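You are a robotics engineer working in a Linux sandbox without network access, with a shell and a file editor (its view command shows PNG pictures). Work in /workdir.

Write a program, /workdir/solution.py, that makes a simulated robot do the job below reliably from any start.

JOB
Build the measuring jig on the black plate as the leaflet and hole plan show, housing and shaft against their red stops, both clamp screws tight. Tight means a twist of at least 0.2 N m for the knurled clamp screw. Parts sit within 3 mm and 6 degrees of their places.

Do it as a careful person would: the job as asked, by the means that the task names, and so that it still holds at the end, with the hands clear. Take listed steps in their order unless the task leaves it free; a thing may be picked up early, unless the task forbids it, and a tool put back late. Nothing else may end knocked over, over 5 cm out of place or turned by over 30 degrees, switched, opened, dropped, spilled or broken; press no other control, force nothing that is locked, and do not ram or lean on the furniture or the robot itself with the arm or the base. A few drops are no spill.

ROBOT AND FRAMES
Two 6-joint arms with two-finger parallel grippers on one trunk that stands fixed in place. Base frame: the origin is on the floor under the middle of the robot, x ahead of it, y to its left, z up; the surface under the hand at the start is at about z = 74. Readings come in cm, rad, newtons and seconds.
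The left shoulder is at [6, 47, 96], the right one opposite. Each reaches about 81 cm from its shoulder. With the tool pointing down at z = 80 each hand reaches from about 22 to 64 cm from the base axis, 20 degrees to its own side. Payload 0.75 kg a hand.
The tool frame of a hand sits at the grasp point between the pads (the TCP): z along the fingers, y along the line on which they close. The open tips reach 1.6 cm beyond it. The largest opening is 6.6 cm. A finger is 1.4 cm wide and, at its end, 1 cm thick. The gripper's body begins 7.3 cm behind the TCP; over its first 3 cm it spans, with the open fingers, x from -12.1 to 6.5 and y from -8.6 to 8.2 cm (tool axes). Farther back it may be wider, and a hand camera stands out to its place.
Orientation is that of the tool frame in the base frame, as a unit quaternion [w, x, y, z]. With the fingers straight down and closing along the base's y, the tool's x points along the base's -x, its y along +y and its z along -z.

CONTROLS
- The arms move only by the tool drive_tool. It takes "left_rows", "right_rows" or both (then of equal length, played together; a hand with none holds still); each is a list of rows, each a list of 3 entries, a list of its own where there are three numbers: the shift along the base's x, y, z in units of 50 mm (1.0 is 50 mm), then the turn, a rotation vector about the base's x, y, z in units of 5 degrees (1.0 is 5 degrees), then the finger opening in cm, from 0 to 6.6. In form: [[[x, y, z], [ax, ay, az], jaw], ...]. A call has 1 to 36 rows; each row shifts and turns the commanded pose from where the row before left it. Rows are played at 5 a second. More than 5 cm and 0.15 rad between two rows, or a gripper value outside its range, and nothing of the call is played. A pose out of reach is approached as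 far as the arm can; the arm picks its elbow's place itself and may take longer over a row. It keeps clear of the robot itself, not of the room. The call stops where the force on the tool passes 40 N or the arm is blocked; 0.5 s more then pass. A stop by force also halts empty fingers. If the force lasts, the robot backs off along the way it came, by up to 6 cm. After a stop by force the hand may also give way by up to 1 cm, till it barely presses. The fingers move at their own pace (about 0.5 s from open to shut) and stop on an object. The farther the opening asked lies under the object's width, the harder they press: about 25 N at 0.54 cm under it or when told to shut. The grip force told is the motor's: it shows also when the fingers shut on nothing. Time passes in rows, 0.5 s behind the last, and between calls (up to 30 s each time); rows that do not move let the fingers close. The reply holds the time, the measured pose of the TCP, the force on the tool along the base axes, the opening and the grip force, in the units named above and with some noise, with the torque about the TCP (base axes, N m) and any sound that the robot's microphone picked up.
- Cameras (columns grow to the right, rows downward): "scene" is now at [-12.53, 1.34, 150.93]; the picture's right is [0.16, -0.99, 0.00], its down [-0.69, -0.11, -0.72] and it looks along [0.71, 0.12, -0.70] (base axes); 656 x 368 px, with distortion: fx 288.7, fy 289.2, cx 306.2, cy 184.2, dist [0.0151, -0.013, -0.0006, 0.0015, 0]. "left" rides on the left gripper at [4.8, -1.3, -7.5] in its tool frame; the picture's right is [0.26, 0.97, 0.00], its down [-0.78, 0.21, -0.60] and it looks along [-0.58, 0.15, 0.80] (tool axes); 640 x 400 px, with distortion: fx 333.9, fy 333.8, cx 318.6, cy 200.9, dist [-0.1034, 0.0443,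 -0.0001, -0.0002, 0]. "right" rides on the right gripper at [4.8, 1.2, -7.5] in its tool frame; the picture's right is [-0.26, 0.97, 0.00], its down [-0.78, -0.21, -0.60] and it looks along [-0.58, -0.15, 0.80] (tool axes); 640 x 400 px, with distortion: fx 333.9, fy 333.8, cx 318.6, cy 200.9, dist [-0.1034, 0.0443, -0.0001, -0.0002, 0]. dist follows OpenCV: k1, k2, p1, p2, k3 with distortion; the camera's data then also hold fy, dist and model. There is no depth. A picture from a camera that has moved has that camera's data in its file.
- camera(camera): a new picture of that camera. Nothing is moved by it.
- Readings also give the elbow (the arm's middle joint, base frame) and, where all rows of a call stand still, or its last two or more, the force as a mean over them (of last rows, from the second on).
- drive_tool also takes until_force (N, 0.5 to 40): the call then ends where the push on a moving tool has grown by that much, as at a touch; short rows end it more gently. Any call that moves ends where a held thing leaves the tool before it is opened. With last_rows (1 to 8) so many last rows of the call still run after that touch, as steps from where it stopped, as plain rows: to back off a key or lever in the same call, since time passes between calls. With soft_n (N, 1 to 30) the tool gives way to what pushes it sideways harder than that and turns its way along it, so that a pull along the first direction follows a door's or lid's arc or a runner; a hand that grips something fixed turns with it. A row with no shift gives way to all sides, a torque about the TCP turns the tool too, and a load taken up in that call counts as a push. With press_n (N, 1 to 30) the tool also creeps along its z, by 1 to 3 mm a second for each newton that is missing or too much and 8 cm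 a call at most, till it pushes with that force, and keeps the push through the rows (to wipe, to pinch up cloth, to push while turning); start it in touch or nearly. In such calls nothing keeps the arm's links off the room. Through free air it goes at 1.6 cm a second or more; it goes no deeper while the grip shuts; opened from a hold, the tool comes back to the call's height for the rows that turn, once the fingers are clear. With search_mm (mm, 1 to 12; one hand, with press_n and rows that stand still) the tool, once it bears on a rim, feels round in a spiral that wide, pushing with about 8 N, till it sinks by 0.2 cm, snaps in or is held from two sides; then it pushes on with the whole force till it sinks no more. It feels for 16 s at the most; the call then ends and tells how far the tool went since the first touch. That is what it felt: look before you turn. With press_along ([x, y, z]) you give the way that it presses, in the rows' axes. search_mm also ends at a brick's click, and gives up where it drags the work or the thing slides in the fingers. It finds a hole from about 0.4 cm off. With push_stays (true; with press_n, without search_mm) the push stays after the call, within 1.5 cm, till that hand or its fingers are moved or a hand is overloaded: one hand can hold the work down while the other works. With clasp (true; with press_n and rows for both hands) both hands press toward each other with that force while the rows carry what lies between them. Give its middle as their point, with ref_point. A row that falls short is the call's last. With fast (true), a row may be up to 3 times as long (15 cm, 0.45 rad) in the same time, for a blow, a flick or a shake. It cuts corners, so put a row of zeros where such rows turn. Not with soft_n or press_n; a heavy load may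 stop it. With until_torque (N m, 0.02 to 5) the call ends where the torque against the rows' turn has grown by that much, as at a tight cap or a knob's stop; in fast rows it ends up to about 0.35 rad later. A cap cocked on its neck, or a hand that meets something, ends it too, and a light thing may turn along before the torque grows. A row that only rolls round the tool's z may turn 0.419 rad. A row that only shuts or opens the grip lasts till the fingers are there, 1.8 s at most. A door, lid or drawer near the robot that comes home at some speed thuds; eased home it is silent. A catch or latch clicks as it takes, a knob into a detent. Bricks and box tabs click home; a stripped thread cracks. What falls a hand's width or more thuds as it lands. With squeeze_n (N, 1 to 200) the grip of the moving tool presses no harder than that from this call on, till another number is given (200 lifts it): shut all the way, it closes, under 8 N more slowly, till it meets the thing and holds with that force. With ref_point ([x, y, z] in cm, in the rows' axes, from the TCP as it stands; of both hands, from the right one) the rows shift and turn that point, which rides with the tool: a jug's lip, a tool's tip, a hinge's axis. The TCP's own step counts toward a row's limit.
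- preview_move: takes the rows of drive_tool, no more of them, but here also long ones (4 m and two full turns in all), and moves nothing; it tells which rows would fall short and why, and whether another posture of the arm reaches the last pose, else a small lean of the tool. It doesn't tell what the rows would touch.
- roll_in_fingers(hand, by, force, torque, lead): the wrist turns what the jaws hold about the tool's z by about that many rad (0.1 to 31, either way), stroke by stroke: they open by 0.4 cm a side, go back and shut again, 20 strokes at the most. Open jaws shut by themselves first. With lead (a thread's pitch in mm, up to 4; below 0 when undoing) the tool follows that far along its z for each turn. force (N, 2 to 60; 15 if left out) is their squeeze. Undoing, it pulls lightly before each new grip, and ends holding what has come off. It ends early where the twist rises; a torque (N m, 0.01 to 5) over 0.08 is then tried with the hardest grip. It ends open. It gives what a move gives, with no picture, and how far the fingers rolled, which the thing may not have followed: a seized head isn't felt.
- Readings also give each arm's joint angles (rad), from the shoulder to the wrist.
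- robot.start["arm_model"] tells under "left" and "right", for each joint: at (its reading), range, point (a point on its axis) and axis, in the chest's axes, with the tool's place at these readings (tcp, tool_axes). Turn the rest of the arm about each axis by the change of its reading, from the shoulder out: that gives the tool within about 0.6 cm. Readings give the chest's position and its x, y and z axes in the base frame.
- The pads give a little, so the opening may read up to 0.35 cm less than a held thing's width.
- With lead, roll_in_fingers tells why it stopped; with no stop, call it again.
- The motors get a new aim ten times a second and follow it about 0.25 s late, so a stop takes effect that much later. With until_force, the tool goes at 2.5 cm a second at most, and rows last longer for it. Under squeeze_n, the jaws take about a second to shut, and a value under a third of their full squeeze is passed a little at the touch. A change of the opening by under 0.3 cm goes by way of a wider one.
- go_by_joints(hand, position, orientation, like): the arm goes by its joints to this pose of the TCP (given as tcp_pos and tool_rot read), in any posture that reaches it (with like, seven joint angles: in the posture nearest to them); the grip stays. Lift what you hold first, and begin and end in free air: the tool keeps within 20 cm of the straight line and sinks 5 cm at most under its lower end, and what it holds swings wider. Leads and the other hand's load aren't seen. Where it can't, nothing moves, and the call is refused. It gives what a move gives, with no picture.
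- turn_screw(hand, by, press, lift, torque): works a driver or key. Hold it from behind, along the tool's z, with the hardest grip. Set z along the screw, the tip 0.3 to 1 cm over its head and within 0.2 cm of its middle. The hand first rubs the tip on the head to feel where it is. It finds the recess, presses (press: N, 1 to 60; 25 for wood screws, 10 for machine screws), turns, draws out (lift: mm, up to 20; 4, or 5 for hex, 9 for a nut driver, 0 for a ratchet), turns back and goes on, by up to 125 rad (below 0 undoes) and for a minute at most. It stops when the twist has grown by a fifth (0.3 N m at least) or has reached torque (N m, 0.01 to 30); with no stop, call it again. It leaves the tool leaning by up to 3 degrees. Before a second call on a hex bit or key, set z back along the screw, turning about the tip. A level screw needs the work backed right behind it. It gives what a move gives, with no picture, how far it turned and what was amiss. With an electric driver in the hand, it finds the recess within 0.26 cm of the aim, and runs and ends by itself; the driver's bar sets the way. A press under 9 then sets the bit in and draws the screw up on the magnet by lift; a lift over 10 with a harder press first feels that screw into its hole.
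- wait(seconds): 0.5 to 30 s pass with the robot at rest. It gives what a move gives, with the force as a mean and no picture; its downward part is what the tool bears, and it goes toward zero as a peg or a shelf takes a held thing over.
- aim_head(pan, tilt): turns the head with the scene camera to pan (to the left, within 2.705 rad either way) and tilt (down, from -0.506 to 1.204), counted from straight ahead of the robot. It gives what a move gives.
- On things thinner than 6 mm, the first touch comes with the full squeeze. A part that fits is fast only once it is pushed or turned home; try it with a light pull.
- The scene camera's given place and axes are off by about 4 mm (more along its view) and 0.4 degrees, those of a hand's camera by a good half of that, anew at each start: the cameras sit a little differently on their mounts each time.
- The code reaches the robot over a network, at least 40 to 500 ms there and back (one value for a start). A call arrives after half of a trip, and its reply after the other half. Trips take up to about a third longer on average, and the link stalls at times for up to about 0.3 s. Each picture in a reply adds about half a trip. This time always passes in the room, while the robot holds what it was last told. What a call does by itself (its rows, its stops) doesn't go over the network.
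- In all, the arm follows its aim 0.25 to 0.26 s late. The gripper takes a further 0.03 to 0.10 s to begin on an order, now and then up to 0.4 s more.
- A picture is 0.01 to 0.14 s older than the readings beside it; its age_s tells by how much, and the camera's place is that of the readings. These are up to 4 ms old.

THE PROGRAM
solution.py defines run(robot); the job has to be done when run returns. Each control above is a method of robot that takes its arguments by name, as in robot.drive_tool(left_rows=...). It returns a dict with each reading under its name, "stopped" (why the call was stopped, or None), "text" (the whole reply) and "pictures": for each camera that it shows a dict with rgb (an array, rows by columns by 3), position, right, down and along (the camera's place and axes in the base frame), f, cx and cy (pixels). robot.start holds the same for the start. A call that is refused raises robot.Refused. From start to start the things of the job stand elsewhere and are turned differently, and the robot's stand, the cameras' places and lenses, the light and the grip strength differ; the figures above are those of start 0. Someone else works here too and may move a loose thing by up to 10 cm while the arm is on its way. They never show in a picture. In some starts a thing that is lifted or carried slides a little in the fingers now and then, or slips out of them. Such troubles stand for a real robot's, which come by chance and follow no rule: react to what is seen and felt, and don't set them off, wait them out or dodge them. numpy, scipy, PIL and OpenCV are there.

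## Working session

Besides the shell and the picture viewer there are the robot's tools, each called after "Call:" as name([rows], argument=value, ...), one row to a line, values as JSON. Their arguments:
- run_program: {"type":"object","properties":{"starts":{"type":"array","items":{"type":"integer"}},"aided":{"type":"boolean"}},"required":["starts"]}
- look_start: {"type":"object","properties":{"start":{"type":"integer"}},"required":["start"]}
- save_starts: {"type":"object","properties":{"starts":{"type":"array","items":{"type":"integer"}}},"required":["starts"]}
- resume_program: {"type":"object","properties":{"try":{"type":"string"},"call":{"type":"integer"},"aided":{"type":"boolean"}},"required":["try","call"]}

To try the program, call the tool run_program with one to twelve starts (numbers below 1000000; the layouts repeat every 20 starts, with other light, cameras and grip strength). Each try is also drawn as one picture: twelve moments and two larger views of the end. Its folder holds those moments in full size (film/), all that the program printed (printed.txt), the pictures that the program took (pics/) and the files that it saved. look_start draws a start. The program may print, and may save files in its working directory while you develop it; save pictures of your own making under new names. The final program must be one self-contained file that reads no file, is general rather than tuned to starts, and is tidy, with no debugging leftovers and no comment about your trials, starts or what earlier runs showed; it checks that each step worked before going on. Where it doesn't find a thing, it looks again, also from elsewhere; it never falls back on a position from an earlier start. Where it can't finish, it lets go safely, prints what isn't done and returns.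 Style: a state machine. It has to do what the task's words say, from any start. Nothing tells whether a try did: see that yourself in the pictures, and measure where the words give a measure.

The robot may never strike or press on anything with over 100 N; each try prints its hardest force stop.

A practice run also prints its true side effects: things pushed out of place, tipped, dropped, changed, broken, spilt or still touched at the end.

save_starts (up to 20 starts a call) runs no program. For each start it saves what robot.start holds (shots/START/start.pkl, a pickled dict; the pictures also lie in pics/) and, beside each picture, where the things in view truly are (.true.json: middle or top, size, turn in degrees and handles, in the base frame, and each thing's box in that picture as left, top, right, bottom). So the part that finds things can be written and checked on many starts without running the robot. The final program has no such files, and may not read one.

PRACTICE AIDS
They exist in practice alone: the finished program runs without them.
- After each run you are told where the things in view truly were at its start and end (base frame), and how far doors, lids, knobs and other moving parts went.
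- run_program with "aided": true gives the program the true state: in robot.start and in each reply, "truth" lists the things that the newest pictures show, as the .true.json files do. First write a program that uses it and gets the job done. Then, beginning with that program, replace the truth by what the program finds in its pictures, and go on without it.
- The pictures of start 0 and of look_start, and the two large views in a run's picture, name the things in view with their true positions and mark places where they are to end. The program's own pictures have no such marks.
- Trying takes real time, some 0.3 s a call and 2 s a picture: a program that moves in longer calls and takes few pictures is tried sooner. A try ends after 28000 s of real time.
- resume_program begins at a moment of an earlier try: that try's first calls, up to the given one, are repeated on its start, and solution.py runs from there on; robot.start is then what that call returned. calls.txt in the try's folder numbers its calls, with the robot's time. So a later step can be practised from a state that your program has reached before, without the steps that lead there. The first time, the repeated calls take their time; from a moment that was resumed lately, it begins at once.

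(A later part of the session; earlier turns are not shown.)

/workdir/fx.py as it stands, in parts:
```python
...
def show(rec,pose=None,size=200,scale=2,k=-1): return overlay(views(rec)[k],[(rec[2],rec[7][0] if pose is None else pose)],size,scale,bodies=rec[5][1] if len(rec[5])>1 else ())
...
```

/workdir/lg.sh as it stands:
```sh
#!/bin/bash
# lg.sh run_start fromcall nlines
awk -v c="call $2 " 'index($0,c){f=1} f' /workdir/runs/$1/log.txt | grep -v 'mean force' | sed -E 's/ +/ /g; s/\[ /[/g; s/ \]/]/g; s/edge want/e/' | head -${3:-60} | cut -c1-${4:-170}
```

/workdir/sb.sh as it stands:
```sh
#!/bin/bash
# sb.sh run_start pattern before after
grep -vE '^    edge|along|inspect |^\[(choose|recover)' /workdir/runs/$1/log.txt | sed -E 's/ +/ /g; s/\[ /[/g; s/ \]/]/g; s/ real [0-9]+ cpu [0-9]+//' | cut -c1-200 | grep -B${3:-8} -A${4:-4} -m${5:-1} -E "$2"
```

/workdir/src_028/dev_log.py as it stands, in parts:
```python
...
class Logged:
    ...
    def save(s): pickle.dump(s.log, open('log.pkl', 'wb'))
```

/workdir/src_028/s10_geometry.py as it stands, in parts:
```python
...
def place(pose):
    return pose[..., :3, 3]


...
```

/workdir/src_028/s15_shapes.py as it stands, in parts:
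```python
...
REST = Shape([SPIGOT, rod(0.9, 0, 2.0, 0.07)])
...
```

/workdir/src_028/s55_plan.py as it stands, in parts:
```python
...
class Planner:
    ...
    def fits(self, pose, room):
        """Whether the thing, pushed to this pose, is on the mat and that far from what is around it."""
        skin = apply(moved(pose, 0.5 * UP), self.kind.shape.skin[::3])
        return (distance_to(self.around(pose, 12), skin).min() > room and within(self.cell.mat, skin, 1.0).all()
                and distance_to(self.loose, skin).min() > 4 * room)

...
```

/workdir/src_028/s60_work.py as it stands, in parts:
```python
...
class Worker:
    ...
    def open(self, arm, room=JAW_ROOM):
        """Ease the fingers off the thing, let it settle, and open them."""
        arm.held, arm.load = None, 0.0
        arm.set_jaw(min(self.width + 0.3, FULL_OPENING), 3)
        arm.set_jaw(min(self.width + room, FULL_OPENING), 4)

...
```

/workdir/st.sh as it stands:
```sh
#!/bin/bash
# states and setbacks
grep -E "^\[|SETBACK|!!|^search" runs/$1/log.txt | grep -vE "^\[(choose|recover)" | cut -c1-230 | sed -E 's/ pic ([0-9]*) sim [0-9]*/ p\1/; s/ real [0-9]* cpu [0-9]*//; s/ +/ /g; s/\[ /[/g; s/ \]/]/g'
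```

```bash
cd /workdir; export OPENBLAS_NUM_THREADS=1; cat > t.py <<'E'
from tp import *
ims=[]; A=fits('028_start90')
for a,b in [(303,311),(324,331)]:
    F=[r for r in A if a<r[1]<=b and r[2] is REST and len(r[4])==2]
    for r in F: print(r[1],'%.2f %.1f'%r[7][1:],r[7][0][2,:3].round(2),place(r[7][0]))
    up=max([r for r in F if r[7][0][2,2]>0],key=lambda r:r[7][1]); dn=max([r for r in F if r[7][0][2,2]<0],key=lambda r:r[7][1])
    ims+=[show(up,size=120,scale=2,k=0),show(up,size=120,scale=2,k=1),show(dn,size=120,scale=2,k=0),show(dn,size=120,scale=2,k=1)]
save(ims,4)
E
timeout 300 python3 -u t.py; grep -n "^REST\|^STOP\|^HEEL\|^BALL\|^VEE" -A1 src/s15_shapes.py | cut -c1-170
```

```text
311 0.82 26.6 [ 0.01 -0.   -1.  ] [-15.02  -4.66   0.09]
311 0.84 22.8 [ 0.   -0.01  1.  ] [-15.04  -4.65  -1.8 ]
311 0.82 26.6 [ 0. -0. -1.] [-15.02  -4.65   0.1 ]
311 0.83 23.1 [0. 0. 1.] [-15.03  -4.64  -1.83]
331 0.81 24.8 [ 0. -0.  1.] [-15.06  -4.6   -1.94]
331 0.88 26.3 [ 0.01  0.   -1.  ] [-15.03  -4.64  -0.02]
331 0.79 25.2 [ 0. -0.  1.] [-15.06  -4.61  -1.96]
331 0.88 26.7 [ 0.  0. -1.] [-15.04  -4.63  -0.01]
101:REST = Shape([SPIGOT, rod(0.9, 0, 2.0, 0.07)])
102:STOP = Shape([SPIGOT, lathe((0.59, 0), (0.59, 4.25), (0.42, 4.42))])
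103:HEEL = Shape([SPIGOT, rod(0.79, 0, 3.19), lathe((0.3, 3.19), (0.3, 3.68), (0.2, 3.8))])
104:BALL = Shape([SPIGOT, lathe((0.9, 0), (0.9, 1.4), (0.29, 1.8)), rod(0.29, 1.8, 3.6), sphere(1.0, 4.42)])
105:VEE = Shape([SPIGOT] + [prism([(0, 0), (side * 1.4, 0), (side * 1.4, 3.0), (side * 1.13, 3.0), (0, 1.87)], Y, -0.7, 0.7)
106-                        for side in (-1, 1)])
```

View /workdir/v.png

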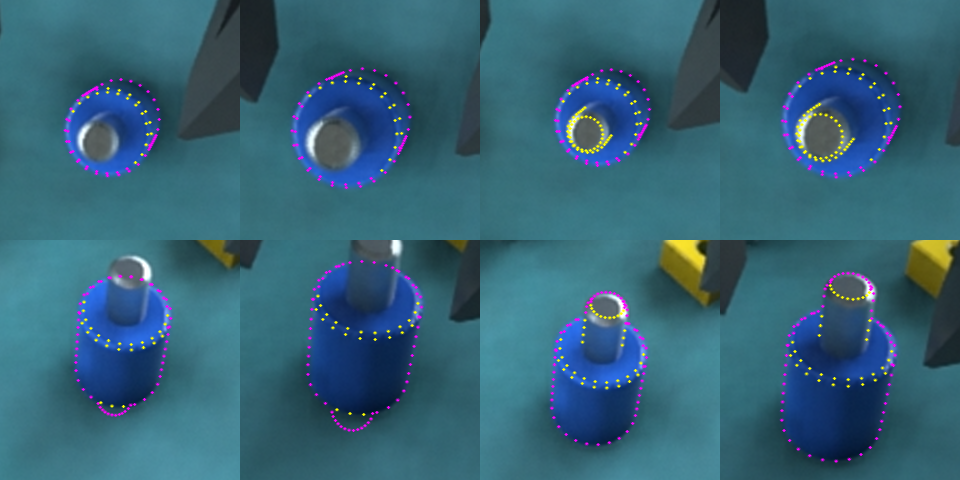

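```bash
cd /workdir; cat > t.py <<'E'
import glob,re,numpy as np
for f in sorted(glob.glob('runs/0[12][489]_start*/log.txt')+glob.glob('runs/025_start*/log.txt')):
    if '014' in f: continue
    cur=''
    for l in open(f):
        if l.startswith('[fetch') or l.startswith('[put'): cur=re.sub(r' +',' ',re.sub(r'pic.*cpu \d+','',l.strip()))[:62]
        if l.startswith('   locate'):
            m=re.findall(r'\[([^\]]*)\]',l); me=[float(x.strip(" '")) for x in m[0].split(',')]; g=np.array(m[1].split(),float)
            if np.linalg.norm(g[3:])>120 and 'start90' not in f: print(f[5:-8],cur,me,m[2].split()[2])
E
python3 t.py | cut -c1-150; echo; ./st.sh 028_start130 | grep -vE '^\[(search|put|insp)|^search' | cut -c1-135 | tail -22
```

```text
025_start104 [fetch] call 520 stop pin [-20.48 18.92 -1.44] > the mat left  [0.63, 0.73, 0.67, 0.79] -1.5
025_start110 [fetch] call 1449 rest post [-13.1 9.75 -0.48] > the mat left  [0.81, 0.83, 0.86, 0.87] -1.87
025_start116 [fetch] call 1951 strap [ -1.2 -30.22 -1.17] > the mat right c [0.8, 0.82, 0.85, 0.86] -1.34
025_start119 [fetch] call 233 strap [ -5.91 -50.21 -1.12] > the mat right c [0.89, 0.94, 0.86, 0.87] -1.18

SETBACK the housing is not well seated at the rests 
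[shove] call 944 p165 housing [2.1 2.82 3.39] > the rests left cost 0.0 lean 34d w3.5
[fetch] call 1003 p185 strap [-12.24 -43.78 -1.56] > B6 right cost 7.2 lean 45c w1.8
[fetch] call 1091 p197 strap [-13.71 -12.48 -1.54] > D4 left cost 4.1 lean 34d w1.8
[fetch] call 1138 p205 clamp screw [3.43 -25.9 -0.86] > B6 right cost 3.4 lean 29c w2.6
 !! 1176 stopped in row 2 (right hand): the force on the tool passed its limit at 40 N (the readings are from after the stop); the comm
SETBACK the right arm was stopped: stopped in row 2 (right hand): the force on the tool passed its limit at 40 N (the readings are from
 !! 1177 stopped in row 5 (right hand): the force on the tool passed its limit at 40 N (the readings are from after the stop); the comm
SETBACK the right arm was stopped: stopped in row 5 (right hand): the force on the tool passed its limit at 40 N (the readings are from
 !! 1178 stopped in row 6 (right hand): the force on the tool passed its limit at 40 N (the readings are from after the stop); the comm
SETBACK the right arm was stopped: stopped in row 6 (right hand): the force on the tool passed its limit at 40 N (the readings are from
 !! 1179 stopped in row 6 (right hand): the force on the tool passed its limit at 40 N (the readings are from after the stop); the comm
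SETBACK the right arm was stopped: stopped in row 6 (right hand): the force on the tool passed its limit at 40 N (the readings are from
 !! 1180 stopped in row 8 (right hand): the arm was blocked (hand on something outside); the commanded pose is now the measured one {'s
SETBACK the right arm was stopped: stopped in row 8 (right hand): the arm was blocked (hand on something outside); the commanded pose i
[run_down] call 1209 p214 
[tighten] call 1540 p228 
[fetch] call 1680 p237 clamp screw [-14.01 -23.07 -1.09] > D4 right cost 4.1 lean 25c w2.6
[run_down] call 1733 p245 
[tighten] call 1858 p250 
[withdraw] call 2005 p259 
[report] call 2007 p259 
```

```bash
cd /workdir; ./lg.sh 028_start130 1138 200 200 | awk '/\[put/{p=1} p' | grep -v SETBACK | sed -E 's/dq \[[^]]*\]//; s/\(the readings.*measured one//; s/real [0-9]+ cpu [0-9]+//' | cut -c1-170 | head -62
```

```text
[put] call 1158 pic 208 sim 1990  lean 56d
 sync True [0.06 -0.96 -1.34 0.49 2.49 0.67] [-2.17 3.71 -1.75 0.1 0.52 -1.02 0.58 3.39 -6.04 0.41 2.55 -5.78]
 trim 10 [0.06 0.04 -0.05 -0.04 0.02 -0.02]
 in hand 0.77 0.77 13.4 [-0.53 -0.4 -0.05 0.04 -0.17 0.07] 2.46
 strap 0.95 14.7 [1.02 -0.21 0.02 -0. 0. -0.54]
 e [-1.24 1.21 -7.52] left [0.21 0.83 3.5 0.65 -0.71 0.08] F [-11.4, -7.3, 0.7]  True 0.0
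 e [0.21 0.83 3.5] left [-0.06 -2.12 -0.74 -0. -0.33 -0.43] F [6.4, 4.5, -4.0]  True 0.0
 e [-0.06 -2.12 -0.74] left [-0.28 0.07 -0.88 0.36 -0.37 -0.8] F [-10.8, -4.8, -0.6]  True 0.0
 e [-0.28 0.07 -3.] left [0.39 0.71 2.67 0.67 -0.78 -0.8] F [-6.5, -4.4, 1.3]  False 0.0
 along -0.12 at -0.20 -0.03 h -0.18
 e [0.39 0.71 -3.] left [1.12 1.19 3.31 1.01 -0.99 -0.5] F [-3.6, -2.5, 1.5]  False 0.01
 along -0.12 at -0.28 -0.02 h -0.81
 e [1.02 2.17 -7.] left [1.22 1.31 3.69 1.31 -1.23 -0.1] F [1.1, -0.3, 1.7]  False 0.0
 e [1.22 1.31 -7.] left [0.24 0.63 -0.13 1.08 -0.85 -0.17] F [3.6, 0.3, 2.1]  False 0.0
 e [0.24 0.63 -7.] left [0.84 0.87 0.91 1.21 -1.12 -0.01] F [3.2, 1.8, 2.1]  False 0.0
 e [0.84 0.87 -5.06] left [0.94 1.13 0.49 1.2 -1.11 0.01] F [0.1, -0.1, 1.7]  False 0.0
 pressed 0.29 [-0.94 -1.13 2.89 -1.2 1.11 -0.01]
 e [0.94 1.13 -1.39] left [1.4 1.41 -0.18 1.54 -1.13 -0.05] F [-1.8, -1.8, -1.6]  True 0.0
 e [1.4 1.41 -0.18] left [1.09 0.93 -0.71 1.37 -1. 0.1] F [-5.1, -3.7, -0.9]  True 0.0
 e [1.09 0.93 -0.71] left [-0.1 0.54 -1.86 1.29 -0.46 -0.18] F [3.9, 2.1, -1.2]  True 0.0
 !! 1176 stopped in row 2 (right hand): the force on the tool passed its limit at 40 N  {'stopped in row 2 (right hand
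 
[recover] call 1176 pic 209 sim 2018  
 !! 1177 stopped in row 5 (right hand): the force on the tool passed its limit at 40 N  {'stopped in row 5 (right hand
[recover] call 1177 pic 209 sim 2020  
 !! 1178 stopped in row 6 (right hand): the force on the tool passed its limit at 40 N  {'stopped in row 6 (right hand
[recover] call 1178 pic 209 sim 2022  
 !! 1179 stopped in row 6 (right hand): the force on the tool passed its limit at 40 N  {'stopped in row 6 (right hand
[recover] call 1179 pic 209 sim 2024  
 !! 1180 stopped in row 8 (right hand): the arm was blocked (hand on something outside); the commanded pose is now the measured one {'stopped in row 8 (right hand)': 'the
[recover] call 1180 pic 209 sim 2026  
[choose] call 1182 pic 209 sim 2029  
[search] call 1182 pic 209 sim 2029  
 sync False [-2.03 -2.03 -4.48 0.03 -3.47 -3.92] [-1.92 1.04 -1.75 2.72 -0.84 -4.36 0.58 -1.33 -7.96 8. -1.09 -5.07]
 sync True [2.63 2.14 -4.99 -0.36 5.44 0.87] [-1.92 0.46 -1.75 -0.37 -0.84 -3.39 1.41 -1.33 -5.84 8. -0.31 -5.07]
 sync True [0. -12.31 6.64 0.03 3.66 -8.03] [-0.17 0.78 5.47 -0.38 -3.18 -2.71 -0.65 0.37 -2.81 -0.21 -0.49 3.48]
search 0 2 [] []
[choose] call 1193 pic 211 sim 2054  
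[inspect] call 1193 pic 211 sim 2054  
 sync True [2.05 3.45 -9.78 -1.2 -0.97 7.38] [-0. 0.78 -0.53 -0.38 -0.59 -2.71 -0.65 3.11 -2.81 0.54 -0.49 3.78]
 trim 20 [-0.09 0.06 0.1 -0.01 0. -0.04]
 sync True [-1.3 6.19 -13.62 4.48 3.67 -4.81] [-0. 0.78 5.47 1.69 -3.35 -3.12 -0.53 -1.36 -2.81 0.54 -0.49 3.78]
 trim 16 [0.16 0.34 -0.16 -0.02 -0. -0.01]
 sync True [2.06 -0.06 -1.06 0.05 -1.74 1.65] [-0.18 -0.19 5.47 1.69 -3.35 -3.12 -0.53 -1.36 -4.49 0.42 0.44 4.56]
 sync True [-2.98 -8.98 5.28 -0.04 3.68 9.06] [-2.99 2.89 -1.75 -0.37 -0.84 -3.39 1.41 -1.33 -5.2 4.55 0.2 -1.45]
 trim 18 [0.07 0.08 -0.1 -0.01 0.01 -0.01]
 inspect stop pin C2 False 0.81 21.4 [0.01 0.14 -0.04 -0.66 -0.02 -0.] []
 inspect stop pin A3 False 0.85 11.3 [0.47 0.01 -0.03 -0.08 2.59 0.] []
 inspect stop pin A5 False 0.86 12.0 [0.38 0.04 0.01 -0.22 2.1 0.] []
 inspect stop pin A9 False 0.82 17.7 [0.05 0.06 -0.04 -0.29 0.06 0.] []
 inspect rest post C4 True 0.96 4.2 [-0.14 0.12 0.01 -0.66 -0.78 0.] []
 inspect rest post B3 True 0.00 0.0 [0. 0. 0. 0. 0. 0.] []
 inspect rest post B5 True 0.00 0.0 [0. 0. 0. 0. 0. 0.] []
 inspect heel post E4 True 0.92 10.8 [0.2 0.05 0.09 -0.3 0.84 0.] []
 inspect heel post B7 True 0.86 12.0 [0.04 0.07 0.09 -0.46 0.31 0.] []
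 inspect shaft the vees False 0.84 74.7 [0.13 -0.44 -0.06 -0. 0.15 0.08] [-0.13]
 inspect strap B6 True 0.85 59.8 [-0.23 -0.38 -0.21 0.05 -0.15 -0.24] []
 inspect strap D4 False 0.89 74.8 [0.73 -0.01 -0.24 -0.13 0.15 -0.35] []
 inspect vee block D9 True 0.77 30.8 [-0.01 -0.13 0.1 0.4 -0.16 0.21] []
 inspect vee block B9 True 0.79 29.7 [0.06 -0.11 0.07 0.29 0.12 0.73] []
 inspect reference ball E1 False 0.71 25.3 [0.01 -0.01 0.01 0.04 -0.01 0.] []
 inspect housing the rests False 0.88 119.8 [1.16 0.35 -0.05 -0.12 0.12 -0.11] [-1.21 -1.09 -0.43]
```

```bash
cd /workdir; ./sb.sh 028_start63 "screw has shifted" 4 1 2 | grep -v sync | cut -c1-140; echo; ./sb.sh 028_start71 "cut short" 4 0 1 | grep -v sync | cut -c1-260; echo; grep -E "^\[(shove|fetch).*housing|pushed|confirm.*\[.*\] \[.+\]|SETBACK|!!" runs/028_start73/log.txt | sed -E 's/ +/ /g; s/\[ /[/g; s/real [0-9]+ cpu [0-9]+//' | awk '/housing/{p=1} p' | cut -c1-120 | head -64
```

```text
[fetch] call 813 pic 135 sim 1182 clamp screw [6.19 -23.97 -1.08] > B6 right cost 6.4 lean 24d w2.6
 locate ['0.78'] [0.19 -0.55 0.09 -1.98 -0.23 -0.34] [6.01 -22.63 -0.83]
 locate ['0.73', '0.16', '0.83'] [0.44 -1.51 -1.04 -7.36 -0.91 -0.86] [6.05 -22.78 -0.94]
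SETBACK the clamp screw has shifted 
 
--
[fetch] call 1120 pic 166 sim 1687 clamp screw [6.23 -24.2 -0.94] > the mat right cost 10.1 lean 11d w2.6
 locate ['0.83', '0.75', '0.75'] [-0.53 1.06 1.26 4.43 0.55 0.62] [6. -22.67 -0.81]
 locate ['0.89', '0.25', '0.75'] [-0.1 0.44 0.36 4.08 0.53 0.26] [5.99 -22.63 -0.77]
SETBACK the clamp screw has shifted 
 

 screw 0.86 [3. -3.01 4.06] expected 4.10 0.18422499649847782
 !! 1006 stopped in row 9 (left hand): the held thing left the tool; the commanded pose is now the measured one {'stopped in row 9 (left hand)': 'the held thing left the tool; the commanded pose is no
 stroke 0.0 twist -0.02 [0.08, 0.03, -0.02] [0.8, -1.0, -0.2] [-10.32 -14.48 0.54 -1.1 0.55 -0.5]
SETBACK the stroke round the screw was cut short 

[fetch] call 610 pic 101 sim 950  housing [-4.35 -26.19 -0.7 ] > the rests left cost 4.0 lean 40c w3.5
 !! 638 stopped in row 5 (left hand): the force on the tool passed its limit at 40 N (the readings are from after the st
 pushed 0.85 [0.36 0.01 2.61] [0. 0. 0. 0. 0. 0.]
 pushed 0.85 [0.45 0.13 2.5 ] [0. 0. 0. 0. 0. 0.]
 pushed 0.84 [0.45 0.36 1.67] [0.57 1.76 0. 0. 0. -0.18]
 pushed 0.83 [0.5 0.89 0.53] [1.2 3.08 0. 0. 0. -0.09]
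 pushed 0.85 [-1.27 -1.82 -0.44] [1.94 1.54 0. 0. 0. -0. ]
 pushed 0.83 [-0.92 -1.07 -0.56] [0. 0. 0. 0. 0. -0.]
 confirm 0.86 20.8 [-0.85 0.1 0.1 0.2 0.19 -0.07] [0.81 0.87 -0.11]
SETBACK the housing is not well seated at the rests 
[shove] call 676 pic 116 sim 1044  housing [1.93 2.98 3.47] > the rests left cost 0.0 lean 0d w3.5
 pushed 0.70 [-1.1 -1.39 -1.83] [0. 0. 0. 0. 0. 0.]
 pushed 0.71 [-2.14 -1.98 -1.26] [0. 0. 0. 0. 0. 0.]
 pushed 0.69 [-1.26 -1.16 -1.9 ] [-0.93 0. 0. 0. 0. 0. ]
 pushed 0.72 [-1.89 -1.66 -1.56] [-0.46 -0.76 0. 0. 0. 0. ]
 pushed 0.70 [-0.57 -0.95 -2.11] [-1.23 -0.38 0. 0. 0. 0.13]
 pushed 0.73 [-1.87 -1.95 -0.4 ] [-0.62 -1.4 0. 0. 0. 0. ]
 pushed 0.70 [-0.56 -0.82 -1.36] [-1.43 -0. 0. 0. 0. 0. ]
 pushed 0.69 [-1.05 -0.91 -2.05] [-0.72 -0. 0. 0. 0. -0.15]
 pushed 0.66 [-1.05 -0.95 -1.93] [-1. -0.84 0. 0. 0. -0. ]
 pushed 0.67 [-0.84 -0.72 -1.37] [-1.29 -1.61 0. 0. 0. 0.06]
 pushed 0.68 [-1.01 -0.75 -1.27] [-0.65 -0.8 0. 0. 0. 0.13]
 pushed 0.73 [-1.57 -1.49 0.2 ] [-0.88 -1.12 0. 0. 0. 0.28]
 pushed 0.70 [0.05 -0.44 -1.55] [-1.49 -0. 0. 0. 0. 0.14]
 pushed 0.73 [-1.87 -1.93 -0.73] [-0. -0. 0. 0. 0. 0.]
 pushed 0.67 [-0.54 -0.74 -1.81] [-0. -0. 0. 0. 0. 0.]
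 pushed 0.70 [-1.81 -1.82 -1.48] [-0. -0.79 0. 0. 0. -0.12]
 confirm 0.75 38.8 [2.04 1.27 -0.12 -0. -0.17 -0.02] [-2.02 -1.99 -1.28]
SETBACK the housing is not well seated at the rests 
[shove] call 735 pic 139 sim 1109  housing [2.28 3.03 3.22] > the rests left cost 0.0 lean 1c w3.5
 pushed 0.74 [-2.06 -1.95 -1.17] [0. 0. 0. 0. 0. 0.]
 pushed 0.72 [-2.06 -2.12 -1.03] [0. 0. 0. 0. 0. 0.]
 pushed 0.72 [-2.09 -2.19 -0.96] [-0.91 -0.28 0. 0. 0. 0. ]
 pushed 0.71 [-1.99 -2.16 -0.89] [-1.85 -0.53 0. 0. 0. -0.06]
 pushed 0.72 [-1.97 -2.15 -0.88] [-2.74 -0.76 0. 0. 0. -0.15]
 pushed 0.71 [-1.75 -1.89 -0.86] [-3.62 -0.98 0. 0. 0. -0.25]
 pushed 0.69 [-0.26 -0.43 -0.88] [-4.37 -1.19 0. 0. 0. -0.33]
 confirm 0.77 41.3 [0.46 0.2 -0.23 0.45 0.11 -0.32] [-0.57 -0.23 -0.31]
```

```bash
cd /workdir; ls src; wc -l src/*; cat src/s60_work.py
```

```text
dev_log.py
s10_geometry.py
s15_shapes.py
s20_arm.py
s30_view.py
s35_fit.py
s40_scene.py
s42_kinds.py
s45_find.py
s50_cell.py
s55_plan.py
s60_work.py
s70_job.py
x10.py
x12.py
x6.py
x7.py
x78.py
x8.py
x9.py
x_common.py
xd.py
xe.py
xh.py
xr.py
xs.py
xt.py
    17 src/dev_log.py
   170 src/s10_geometry.py
   178 src/s15_shapes.py
   254 src/s20_arm.py
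   183 src/s30_view.py
   132 src/s35_fit.py
   114 src/s40_scene.py
   159 src/s42_kinds.py
   267 src/s45_find.py
   313 src/s50_cell.py
   402 src/s55_plan.py
   416 src/s60_work.py
   226 src/s70_job.py
    13 src/x10.py
    19 src/x12.py
    33 src/x6.py
    21 src/x7.py
    28 src/x78.py
     6 src/x8.py
    15 src/x9.py
    55 src/x_common.py
    31 src/xd.py
    31 src/xe.py
   102 src/xh.py
    24 src/xr.py
     1 src/xs.py
    56 src/xt.py
  3266 total


# ---------------------------------------------------------------------------------------------
# Hand work, with a look before and after each step
# ---------------------------------------------------------------------------------------------

TIGHT, DRY_STROKES = 0.2, 2
SEEKS = [(0.12, 0, WAG), (0.22, 0, WAG), (0.12, -0.15, 1.4 * WAG), (0.3, 0, 1.4 * WAG), (0.12, 0.15, 1.8 * WAG),
         (0.22, -0.15, 1.8 * WAG), (0.03, 0, 1.8 * WAG)]
MOST_MENDINGS = 5


def squared(shape, pose):
    """The pose leaned about the shape's middle till its most upright axis is plumb."""
    axis = pose[:3, np.abs(pose[Z, :3]).argmax()]
    return nudged(pose @ shift(*shape.centre), np.r_[0, 0, 0, np.cross(axis * np.sign(axis[Z]), UP)]) @ shift(*-shape.centre)


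class Worker:
    """Carries out moves. `width` is how wide the thing in the hand is between the fingers."""

    def __init__(self, cell):
        self.cell, self.width = cell, 0.0

    def approach(self, arm, tool, opening):
        """Bring the hand down to this pose from the free air above it."""
        arm.trim = np.zeros(6)
        self.cell.travel(arm, self.cell.way_up(arm, tool, SKY - 0.5)[-1])
        if opening != arm.jaw:
            arm.set_jaw(opening)
        arm.slide(tool, 1.5)

    def trimmed(self, view):
        """The view; where it shows the plate's rings, they set it and its arm right."""
        arm = view.arm
        if arm.held:
            arm.held.pose = view.tool @ arm.grip
        holes = PLAIN_HOLES[~hidden(self.cell.bodies(), place(view.pose), PLAIN_HOLES)]
        found = pose_from_rings(view, view.pose, holes, (0.12, 0.003), 2)
        if found is not None:
            foot = inverse(arm.foot(arm.base, arm.errors))
            LOG('   trim', found[2], gap(view.pose, found[0]) * [10, 10, 10, 57, 57, 57])
            arm.trim = arm.trim + backward(foot @ found[0] @ inverse(arm.lens())) - backward(foot @ view.tool)
            view.update()
        else:
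            LOG('   no rings', len(holes))
        return view

    def locate(self, thing, views, reaches=WIDE_REACHES):
        """Set the thing's pose to what the views show, plumb unless it clearly leans. A thing that is
        not there is forgotten."""
        kind, shape, pose, bodies = thing.kind, thing.shape, thing.pose, self.cell.bodies(thing)

        def attempt(start, lean):
            found, support, extent = fit(shape, start, views, (0.5, 0.5, 0.12, lean, lean, 0.15), bodies, reaches)
            return support * extent / (extent + 0.7) + 0.04 * (lean < 0.01), kind.levelled(found)

        starts = [kind.levelled(pose)]
        if kind is SCREWS and pose[Z, Z] > 0.9:
            starts += list(pose @ TOPPLING)
        elif len(views) == 2 and (kind.spigot or kind is STRAPS and not thing.on_edge()):
            middle = shift(*kind.filling.mean(0))
            starts.append(starts[0] @ middle @ turn(Y if kind.spigot else Z, np.pi) @ inverse(middle))
        for guesses in (starts, [moved(start, jump) for start in starts[:2] for jump in 0.8 * grid([-1, 1], [-1, 1], [0])]):
            fits = [attempt(guess, 0.05) for guess in guesses]
            fits += [attempt(squared(shape, start), 0.003) for start in (starts[0], max(fits, key=first)[1])
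                     if np.abs(start[Z, :3]).max() > np.cos(0.1)]
            merit, found = max(fits, key=first)
            LOG('   locate', ['%.2f' % one[0] for one in fits], gap(pose, kind.nearest_twin(found, pose)) * [10, 10, 10, 57, 57, 57], place(found))
            if merit > SURE:
                thing.pose = kind.nearest_twin(squared(shape, found) if thing.on_edge() else found, pose)
                return
        self.cell.forget(thing)
        raise Setback('the %s is not where it was' % kind.name)

    def take(self, move):
        """Close in on the thing, looking at it on the way, and grip it."""
        thing, arm, self.width = move.thing, move.arm, move.width
        thing.pose = thing.kind.nearest_twin(thing.pose, move.tool @ inverse(move.hold))
        hold, pad, views = inverse(thing.pose) @ move.tool, shift(*PAD), []

        def goal():
            tool = thing.pose @ hold
            reached = within_limits(arm.joints_for(tool), -0.005)
            return tool if reached else moved(move.tool, gap(move.tool @ pad, tool @ pad)[:3])

        with self.cell.trying(move.tool):
            self.approach(arm, backed_off(move.tool, 5), min(move.width + JAW_ROOM, FULL_OPENING))
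        for distance in (2.2, 0.35):
            views.append(HandView(arm))
            self.locate(thing, views)
            if (np.abs(gap(move.tool, thing.pose @ hold)) > np.repeat([0.7, 0.14], 3)).any():
                raise Setback('the %s has shifted' % thing.kind.name)
            with self.cell.trying(move.tool):
                arm.slide(backed_off(goal(), distance), 0.8)
        with self.cell.trying(move.tool):
            for allowed in (0.25, 0.6):
                arm.settle(pad, goal() @ pad, across=0.1)
                self.locate(thing, views + [HandView(arm)], WIDE_REACHES[3:])
                off = gap(pad, inverse(arm.tool()) @ thing.pose @ move.hold @ pad) * [1, 0, 1, 0, 1, 0]
                LOG('   off', off * [10, 10, 10, 57, 57, 57])
                if length(off[:3]) < allowed:
                    break
            else:
                raise Setback('the fingers do not get to the %s' % thing.kind.name)
            arm.set_jaw(0.0, 5)
            LOG('   grip', off * [10, 10, 10, 57, 57, 57], arm.opening, move.width, arm.reply[arm.side + '_grip_force'])
            arm.held, arm.grip = thing, nudged(pad, off) @ inverse(move.hold @ pad)
            self.width = max(arm.opening, 0.7) if move.rough else move.width
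            self.feel(arm)

    def lift(self, arm):
        """Draw what the hand has gripped out of any hole that it stands in."""
        arm.load, start = arm.held.kind.mass, arm.tool() @ arm.grip
        way = start[:3, Z] if start[Z, Z] > 0.9 else UP
        arm.hoist(arm.grip, moved(start, (arm.held.kind.spigot + 0.6) * way), way)
        self.feel(arm)

    def holds(self, arm):
        """Whether the fingers have a proper hold. A thing that has slipped out of them, or that they
        have gripped badly and not lifted, is given up and forgotten."""
        if -0.5 < arm.opening - self.width < 0.35:
            return True
        if arm.opening > 0.3 and arm.load:
            self.width = arm.opening
        else:
            arm.held.pose = arm.tool() @ arm.grip
            self.cell.forget(arm.held)
            self.open(arm)
        return False

    def feel(self, arm):
        name = arm.held.kind.name
        if not self.holds(arm):
            raise Setback('the fingers have no proper hold of the %s' % name)

    def open(self, arm, room=JAW_ROOM):
        """Ease the fingers off the thing, let it settle, and open them."""
        arm.held, arm.load = None, 0.0
        arm.set_jaw(min(self.width + 0.3, FULL_OPENING), 3)
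        arm.set_jaw(min(self.width + room, FULL_OPENING), 4)

    def check_grip(self, arm, spread=1.0):
        """See how the hand lies to the plate, and how the thing lies in the hand."""
        self.feel(arm)
        shape, view = arm.held.shape, self.trimmed(HandView(arm))
        own = [View(view.picture, arm.lens(), finger_bodies(np.eye(4), arm.opening), 0.003)]
        pivot, down = apply(inverse(arm.grip), PAD[None])[0], -view.tool[Z, :3] * [1, 0, 1]
        best = fit(shape, arm.grip, own, spread * np.array([0.07, 0.12, 0.07, 0.015, 0.025, 0.015]), pivot=pivot)
        initial = best
        if best[1] < 0.75:
            starts = [shift(*PAD + slid * down) @ turn(Y, angle) @ shift(*-PAD) @ arm.grip
                      for slid in (0, 0.35, 0.7) for angle in (0, -0.15, 0.15, -0.35, 0.35)]
            other = max((fit(shape, start, own, (0.25, 0.08, 0.25, 0.015, 0.12, 0.015), pivot=pivot) for start in starts),
                        key=lambda one: one[1] * one[2] / (one[2] + 0.5))
            best = other if other[1] > best[1] + 0.1 else best
        LOG('   in hand %.2f %.2f %.1f' % (initial[1], best[1], best[2]), gap(arm.grip @ shift(*pivot), best[0] @ shift(*pivot)) * [10, 10, 10, 57, 57, 57], arm.opening)
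        if best[1] > 0.45:
            arm.grip = best[0]
        arm.held.pose = view.tool @ arm.grip
        return view

    def strap_offset(self, seat, view):
        """For a screw's seat: how far the hole in its strap lies from the thread."""
        strap = next(thing for thing in self.cell.things
                     if thing.kind is STRAPS and thing.seat and thing.seat.name == seat.name)
        pose, support, extent = self.in_seat(strap, strap.seat, [view])
        LOG('   strap %.2f %.1f' % (support, extent), strap.seat.miss(pose) * [10, 10, 10, 57, 57, 57])
        if extent > 4:
            if support < 0.45 or length(strap.seat.miss(pose)[:3]) > 0.4:
                raise Setback('the strap at %s has shifted' % seat.name)
            strap.pose = pose
        return strap.seat.miss(strap.pose)[:3] * [1, 1, 0]

    def insert(self, arm, seat, stance, view):
        """Feel the thing's tip into its hole, or its hole on to the pin. A screw is left just above its thread."""
        target, screw = stance @ seat.tip, seat.kind is SCREWS
        for pattern in SEEKS:
            point = arm.grip @ seat.tip
            mouth = moved(target, seat.depth * UP + (self.strap_offset(seat, view) if screw else 0))
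            if arm.seek(point, mouth, *pattern):
                height = arm.press(point, target, WAG / 2, 0.4 if screw else -0.6)
                LOG('   pressed %.2f' % height, gap(target, arm.tool() @ point) * [10, 10, 10, 57, 57, 57])
                if height < (0.4 if screw else 0.3) and length(gap(target, arm.tool() @ point)[:2]) < 0.42:
                    return arm.settle(point, moved(target, 0.15 * UP), 0.07, 0.15, 5) if screw else arm.relax()
            else:
                LOG('   missed')
            arm.hoist(point, moved(mouth, 0.4 * UP))
            view = self.check_grip(arm, 0.6)
        raise Setback('the %s does not go in at %s' % (seat.kind.name, seat.name))

    def lay(self, arm, seat, stance):
        """Set the thing down, a little short of its stops if it has any."""
        if seat.push.any():
            arm.slide(moved(stance, 0.7 * UP - 0.45 * seat.push) @ inverse(arm.grip))
            self.check_grip(arm, 0.5)
        height = arm.press(arm.grip @ seat.tip, moved(stance @ seat.tip, -0.2 * seat.push))
        LOG('   laid %.2f' % height, gap(stance, arm.tool() @ arm.grip) * [10, 10, 10, 57, 57, 57])
        arm.relax()

    def push_home(self, arm, seat):
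        """Slide the gripped thing against the stops of its seat. Arm and pads give, so the camera tells how
        far it has got; while it sticks, the aim runs ahead."""
        lead, before = np.zeros(6), np.zeros(6)
        for _ in range(16):
            view = self.trimmed(HandView(arm))
            pose, support, _ = self.in_seat(arm.held, seat, [view])
            if support > SURE:
                arm.grip = inverse(view.tool) @ pose
            pose = view.tool @ arm.grip
            LOG('   pushed %.2f' % support, seat.gaps(pose) * 10, lead * [10, 10, 10, 57, 57, 57])
            if (np.abs(seat.gaps(pose) + STOP_LEAN) < 0.06).all():
                break
            miss = (seat.miss(pose) - np.r_[STOP_LEAN * seat.push, 0, 0, 0]) * np.r_[seat.push, 0, 0, len(seat.stops) > 1]
            sticks = (miss * before > 0) & (np.abs(miss) > 0.7 * np.abs(before))
            lead, before = np.where(sticks, lead - 0.6 * miss, 0.5 * lead * (miss * before > 0)), miss
            arm.edge(arm.grip, nudged(pose, np.clip(lead, -0.25, 0.25) - np.clip(0.7 * miss, -0.15, 0.15)), False, False)

    def put(self, arm, seat, stance):
        thing, planned = arm.held, arm.grip
        above = moved(stance, (seat.depth + seat.hover) * UP - 0.45 * seat.push)
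        with self.cell.trying(stance @ inverse(arm.grip)):
            self.approach(arm, above @ inverse(arm.grip), 0.0)
        view = self.check_grip(arm)
        reached = within_limits(arm.joints_for(stance @ inverse(arm.grip)), -0.005)
        if not reached or (np.abs(gap(planned, arm.grip)) > np.repeat([0.5, 0.12], 3)).any():
            stance = Planner(self.cell, thing).stance(arm, inverse(arm.grip), self.width, seat)
            if stance is None:
                raise Setback('the %s has slid too far in the fingers' % thing.kind.name)
            return self.put(arm, seat, stance)
        with self.cell.trying(stance @ inverse(arm.grip)):
            if seat.depth:
                self.insert(arm, seat, stance, view)
            else:
                self.lay(arm, seat, stance)
        if seat.stops:
            self.push_home(arm, seat)
        if thing.kind is STRAPS and abs(seat.pose[Z, Z]) < 0.9:
            self.tip_over(arm)
        else:
            self.release(arm, seat)

    def tip_over(self, arm):
        """Let go of a strap that stands askew. The lower finger is drawn out sideways, or it would set it up again."""
        thing, jaws = arm.held, arm.tool()[:3, Y]
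        thing.pose = arm.tool() @ arm.grip
        self.cell.forget(thing)
        self.open(arm)
        arm.slide(moved(arm.tool(), 0.15 * UP - 1.6 * np.sign(jaws[Z]) * unit(jaws * [1, 1, 0])), 0.4, learn=False)
        arm.slide(backed_off(arm.tool(), 4.5), 0.8)

    def shove(self, move):
        """Bring a thing that lies nearly right against its stops, without lifting it."""
        move.thing.mendings += 1
        self.take(move)
        self.push_home(move.arm, move.seat)
        self.release(move.arm, move.seat)

    def release(self, arm, seat):
        """Let go, and note where the thing has come to be and whether that is its place in the jig."""
        thing = arm.held
        thing.pose = arm.tool() @ arm.grip
        self.open(arm, Planner(self.cell, thing).jaw_room(arm.tool(), self.width) if seat in JIG else JAW_ROOM)
        arm.slide(backed_off(arm.tool(), 4.5), 0.8)
        views = [self.trimmed(HandView(arm))]
        if seat in JIG:
            pose, support, extent = self.in_seat(thing, seat, views)
            LOG('   confirm %.2f %.1f' % (support, extent), seat.miss(pose) * [10, 10, 10, 57, 57, 57], seat.gaps(pose) * 10)
            if support > SURE and seat.takes(pose, 0.2 * (thing.kind is SCREWS or thing.mendings >= MOST_MENDINGS)):
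                thing.pose, thing.seat, thing.mishaps = pose, seat, 0
                return
        self.locate(thing, views)
        if seat in JIG:
            raise Setback('the %s is not well seated at %s' % (thing.kind.name, seat.name))

    def in_seat(self, thing, seat, views):
        """Fit a thing that should be in this seat, free to move the way that the seat lets it."""
        starts, pivot = [thing.kind.nearest_twin(seat.pose, thing.pose)], None
        if thing.kind is SCREWS:
            spread = (0.2, 0.2, 0.06, 0.03, 0.03, 0.1)
        elif thing.kind.spigot:
            spread = (0.02, 0.02, 0.03, 0.05, 0.05, 0.1) if thing.seat else (0.03, 0.03, 0.3, 0.02, 0.02, 0.1)
            pivot = (0, 0, -1)
        else:
            spread = (0.3, 0.3, 0.03, 0.01, 0.01, 0.1)
            starts.append(moved(starts[0], gap(starts[0], thing.pose)[:3] * [1, 1, 0]))
        fits = [fit(thing.shape, start, views, spread, self.cell.bodies(thing), pivot=pivot) for start in starts]
        return max(fits, key=lambda one: one[1])

    def inspect(self, settled):
        """Look over the jig from several sides. Returns the things that are out of place, and the views.
        Things that can still be put right are judged more strictly than the `settled` ones."""
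        cell, wrong = self.cell, []
        things = [thing for thing in cell.things if thing.seat and thing.kind is not SCREWS]
        cell.views = []
        plan = cell.plan_views(np.array([thing.middle() for thing in things]), 3, distance=21)
        views = [self.trimmed(cell.look_from(arm, joints)) for arm, joints in plan]
        for thing in things:
            covered = heights(cell.bodies(thing), place(thing.pose)[None, :2])[0] > thing.middle()[Z]
            pose, support, extent = self.in_seat(thing, thing.seat, views)
            LOG('   inspect', thing.kind.name, thing.seat.name, covered, '%.2f %.1f' % (support, extent), thing.seat.miss(pose) * [10, 10, 10, 57, 57, 57], thing.seat.gaps(pose) * 10)
            if extent > 5 and not (covered and thing.kind.spigot):
                thing.pose = pose if support > 0.45 else thing.pose
                if support < 0.45 or not thing.seat.takes(pose, 0.08 if thing in settled else 0.04):
                    wrong.append(thing)
        for thing, stop in itertools.product(things, things):
            if stop.seat.name in thing.seat.stops and thing not in wrong and stop not in wrong:
                apart = distance_to([(thing.shape, thing.pose)], apply(stop.pose, np.array([2.3 * UP]))).min() - 0.6
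                LOG('   apart', stop.seat.name, '%.2f' % apart)
                wrong += [stop] * bool(apart > 0.15)
        return wrong, views

    def let_go(self, arm):
        """Put down what the hand holds, wherever it can."""
        self.cell.rise(arm)
        planner = Planner(self.cell, arm.held)
        found = planner.way_out(arm, inverse(arm.grip), self.width, planner.on_mat(arm.held.kind.lies, [arm]))
        if found:
            return self.put(arm, *found)
        tool = planner.dump(arm)
        with self.cell.trying(tool):
            self.approach(arm, moved(tool, 1.5 * UP), 0.0)
        self.drop(arm)

    def sweep(self, move):
        arm, thing = move.arm, move.thing
        self.approach(arm, moved(move.start, 3 * UP), 0.0)
        arm.slide(moved(move.start, 0.4 * UP))
        arm.settle(shift(*PAD), move.start @ shift(*PAD), 0.15)
        thing.pose = moved(thing.pose, (place(move.end) - place(move.start)) / 2)
        self.cell.forget(thing)
        arm.slide(move.end, 0.4, learn=False)
        arm.slide(moved(move.end, 0.5 * unit(place(move.start) - place(move.end)) + 0.5 * UP))

    def drop(self, arm):
        """Lower the hand and what it holds on to whatever is under them, and let go."""
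        thing, points = arm.held, apply(arm.tool(), self.cell.outline(arm)[0])
        room = (points[:, Z] - heights(self.cell.bodies(thing), points[:, :2])).min()
        arm.slide(moved(arm.tool(), (0.1 - room) * UP), learn=False)
        thing.pose = arm.tool() @ arm.grip
        self.cell.forget(thing)
        self.open(arm)
        arm.slide(backed_off(arm.tool(), 4.5), 0.8)

    def sight_screw(self, arm, screw):
        """See how far down the screw has gone."""
        view, start = self.trimmed(HandView(arm)), shift(*HOLES[screw.seat.name]) @ shift(z=screw.pose[Z, 3])
        pose, support, _ = fit(SCREW, start, [view], (0.05, 0.05, 0.15, 0.02, 0.02, 0.01), self.cell.bodies(screw))
        LOG('   screw %.2f' % support, place(pose), 'expected %.2f' % screw.pose[Z, 3], np.arccos(pose[2, 2]) / DEG)
        if support < 0.45:
            self.cell.forget(screw)
            raise Setback('the screw is no longer in its hole')
        screw.pose = moved(start, gap(start, pose)[Z] * UP)

    def stroke(self, arm, screw, holds, dry):
        """Grip the screw's head, unless the stroke is to be dry, and turn through these holds. Returns
        the twist that the wrist reads at the end."""
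        pad, axis = shift(*PAD), shift(*HOLES[screw.seat.name])
        levels = screw.pose[Z, 3] - (not dry) * THREAD_PITCH * ARC_STEP * np.arange(len(holds)) / (2 * np.pi)
        tools = axis @ shift(z=np.maximum(levels, SCREW_SEATED)) @ holds
        arm.settle(pad, tools[0] @ pad, 0.1, 0.15, 5)
        if not dry:
            arm.set_jaw(0.0, 5)
        played = arm.follow(arm.joints_for(moved(tools, -0.1 * UP)), learn=False)
        twist = arm.tool()[:3, Z] @ arm.reply[arm.side + '_moment'] / arm.tool()[Z, Z]
        LOG('   stroke', arm.opening, 'twist %.2f' % twist, arm.reply[arm.side + '_moment'], arm.reply[arm.side + '_ft_force'], gap(tools[-1] @ pad, arm.tool() @ pad) * [10, 10, 10, 57, 57, 57])
        screw.pose = axis @ shift(z=max(levels[-1], SCREW_SEATED))
        arm.relax()
        arm.set_jaw(SCREWS.widths[0] + JAW_ROOM, 3)
        if not played:
            raise Setback('the stroke round the screw was cut short')
        return twist

    def strokes(self, screw, longest, dry=0):
        """Stroke after stroke round the screw's head, the first few of them dry, with a look now and then.
        Yields the turns made so far and the latest twist; the fingers are open then."""
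        arm, holds = Planner(self.cell, screw).arc(longest)
        turns = (len(holds) - 1) * ARC_STEP / (2 * np.pi)
        LOG('  arc', arm.side, turns * 360, np.arccos(min(1, -holds[0, 2, 2])) / DEG, holds[0, 2, 0])
        self.approach(arm, backed_off(shift(*place(screw.pose)) @ holds[0], 2), SCREWS.widths[0] + JAW_ROOM)
        self.sight_screw(arm, screw)
        arm.slide(screw.pose @ holds[0])
        for count in itertools.count(1 - dry):
            twist = self.stroke(arm, screw, holds, count < 1)
            if count % 3 == 0:
                self.sight_screw(arm, screw)
            yield max(count, 0) * turns, twist
            arm.find_aim()
            arm.insist(arm.follow(arm.joints_for(moved(screw.pose @ holds[::-1], 0.1 * UP))))

    def run_down(self, screw):
        """Turn the screw in long strokes till it is nearly down."""
        for turns, _ in self.strokes(screw, 150 * DEG):
            if screw.pose[Z, 3] < SCREW_NEARLY_DOWN:
                return
            if turns > 2.6 and screw.pose[Z, 3] > SCREW_STANDING - 0.1:
                screw.seat = None
                raise Setback('the thread does not take the screw')
            if turns > 7:
                raise Setback('the screw does not go down')

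    def tighten(self, screw):
        """Turn the screw in short strokes at the hardest grip till the fingers slip round its head. The twist
        beyond that of the wrist's own friction shows this. It reads low once the pads have relaxed, so a
        lesser one counts if it lasts for a whole turn after the thread has run out."""
        twists, thread = [], max(screw.pose[Z, 3] - SCREW_SEATED, 0) / THREAD_PITCH
        for turns, twist in self.strokes(screw, 45 * DEG, DRY_STROKES):
            twists.append(twist)
            beyond = np.array(twists[DRY_STROKES:]) - np.mean(twists[:DRY_STROKES])
            firm = len(beyond) >= 4 and beyond[-4:].mean() > TIGHT and beyond[-4:].min() > 0.7 * TIGHT
            lasting = turns > thread + 1.2 and beyond[-8:].mean() > 0.5 * TIGHT
            if (firm or lasting) and screw.pose[Z, 3] < SCREW_NEARLY_DOWN:
                screw.tight = True
                return
            if turns > thread + 2.5:
                raise Setback('the screw does not tighten')
```

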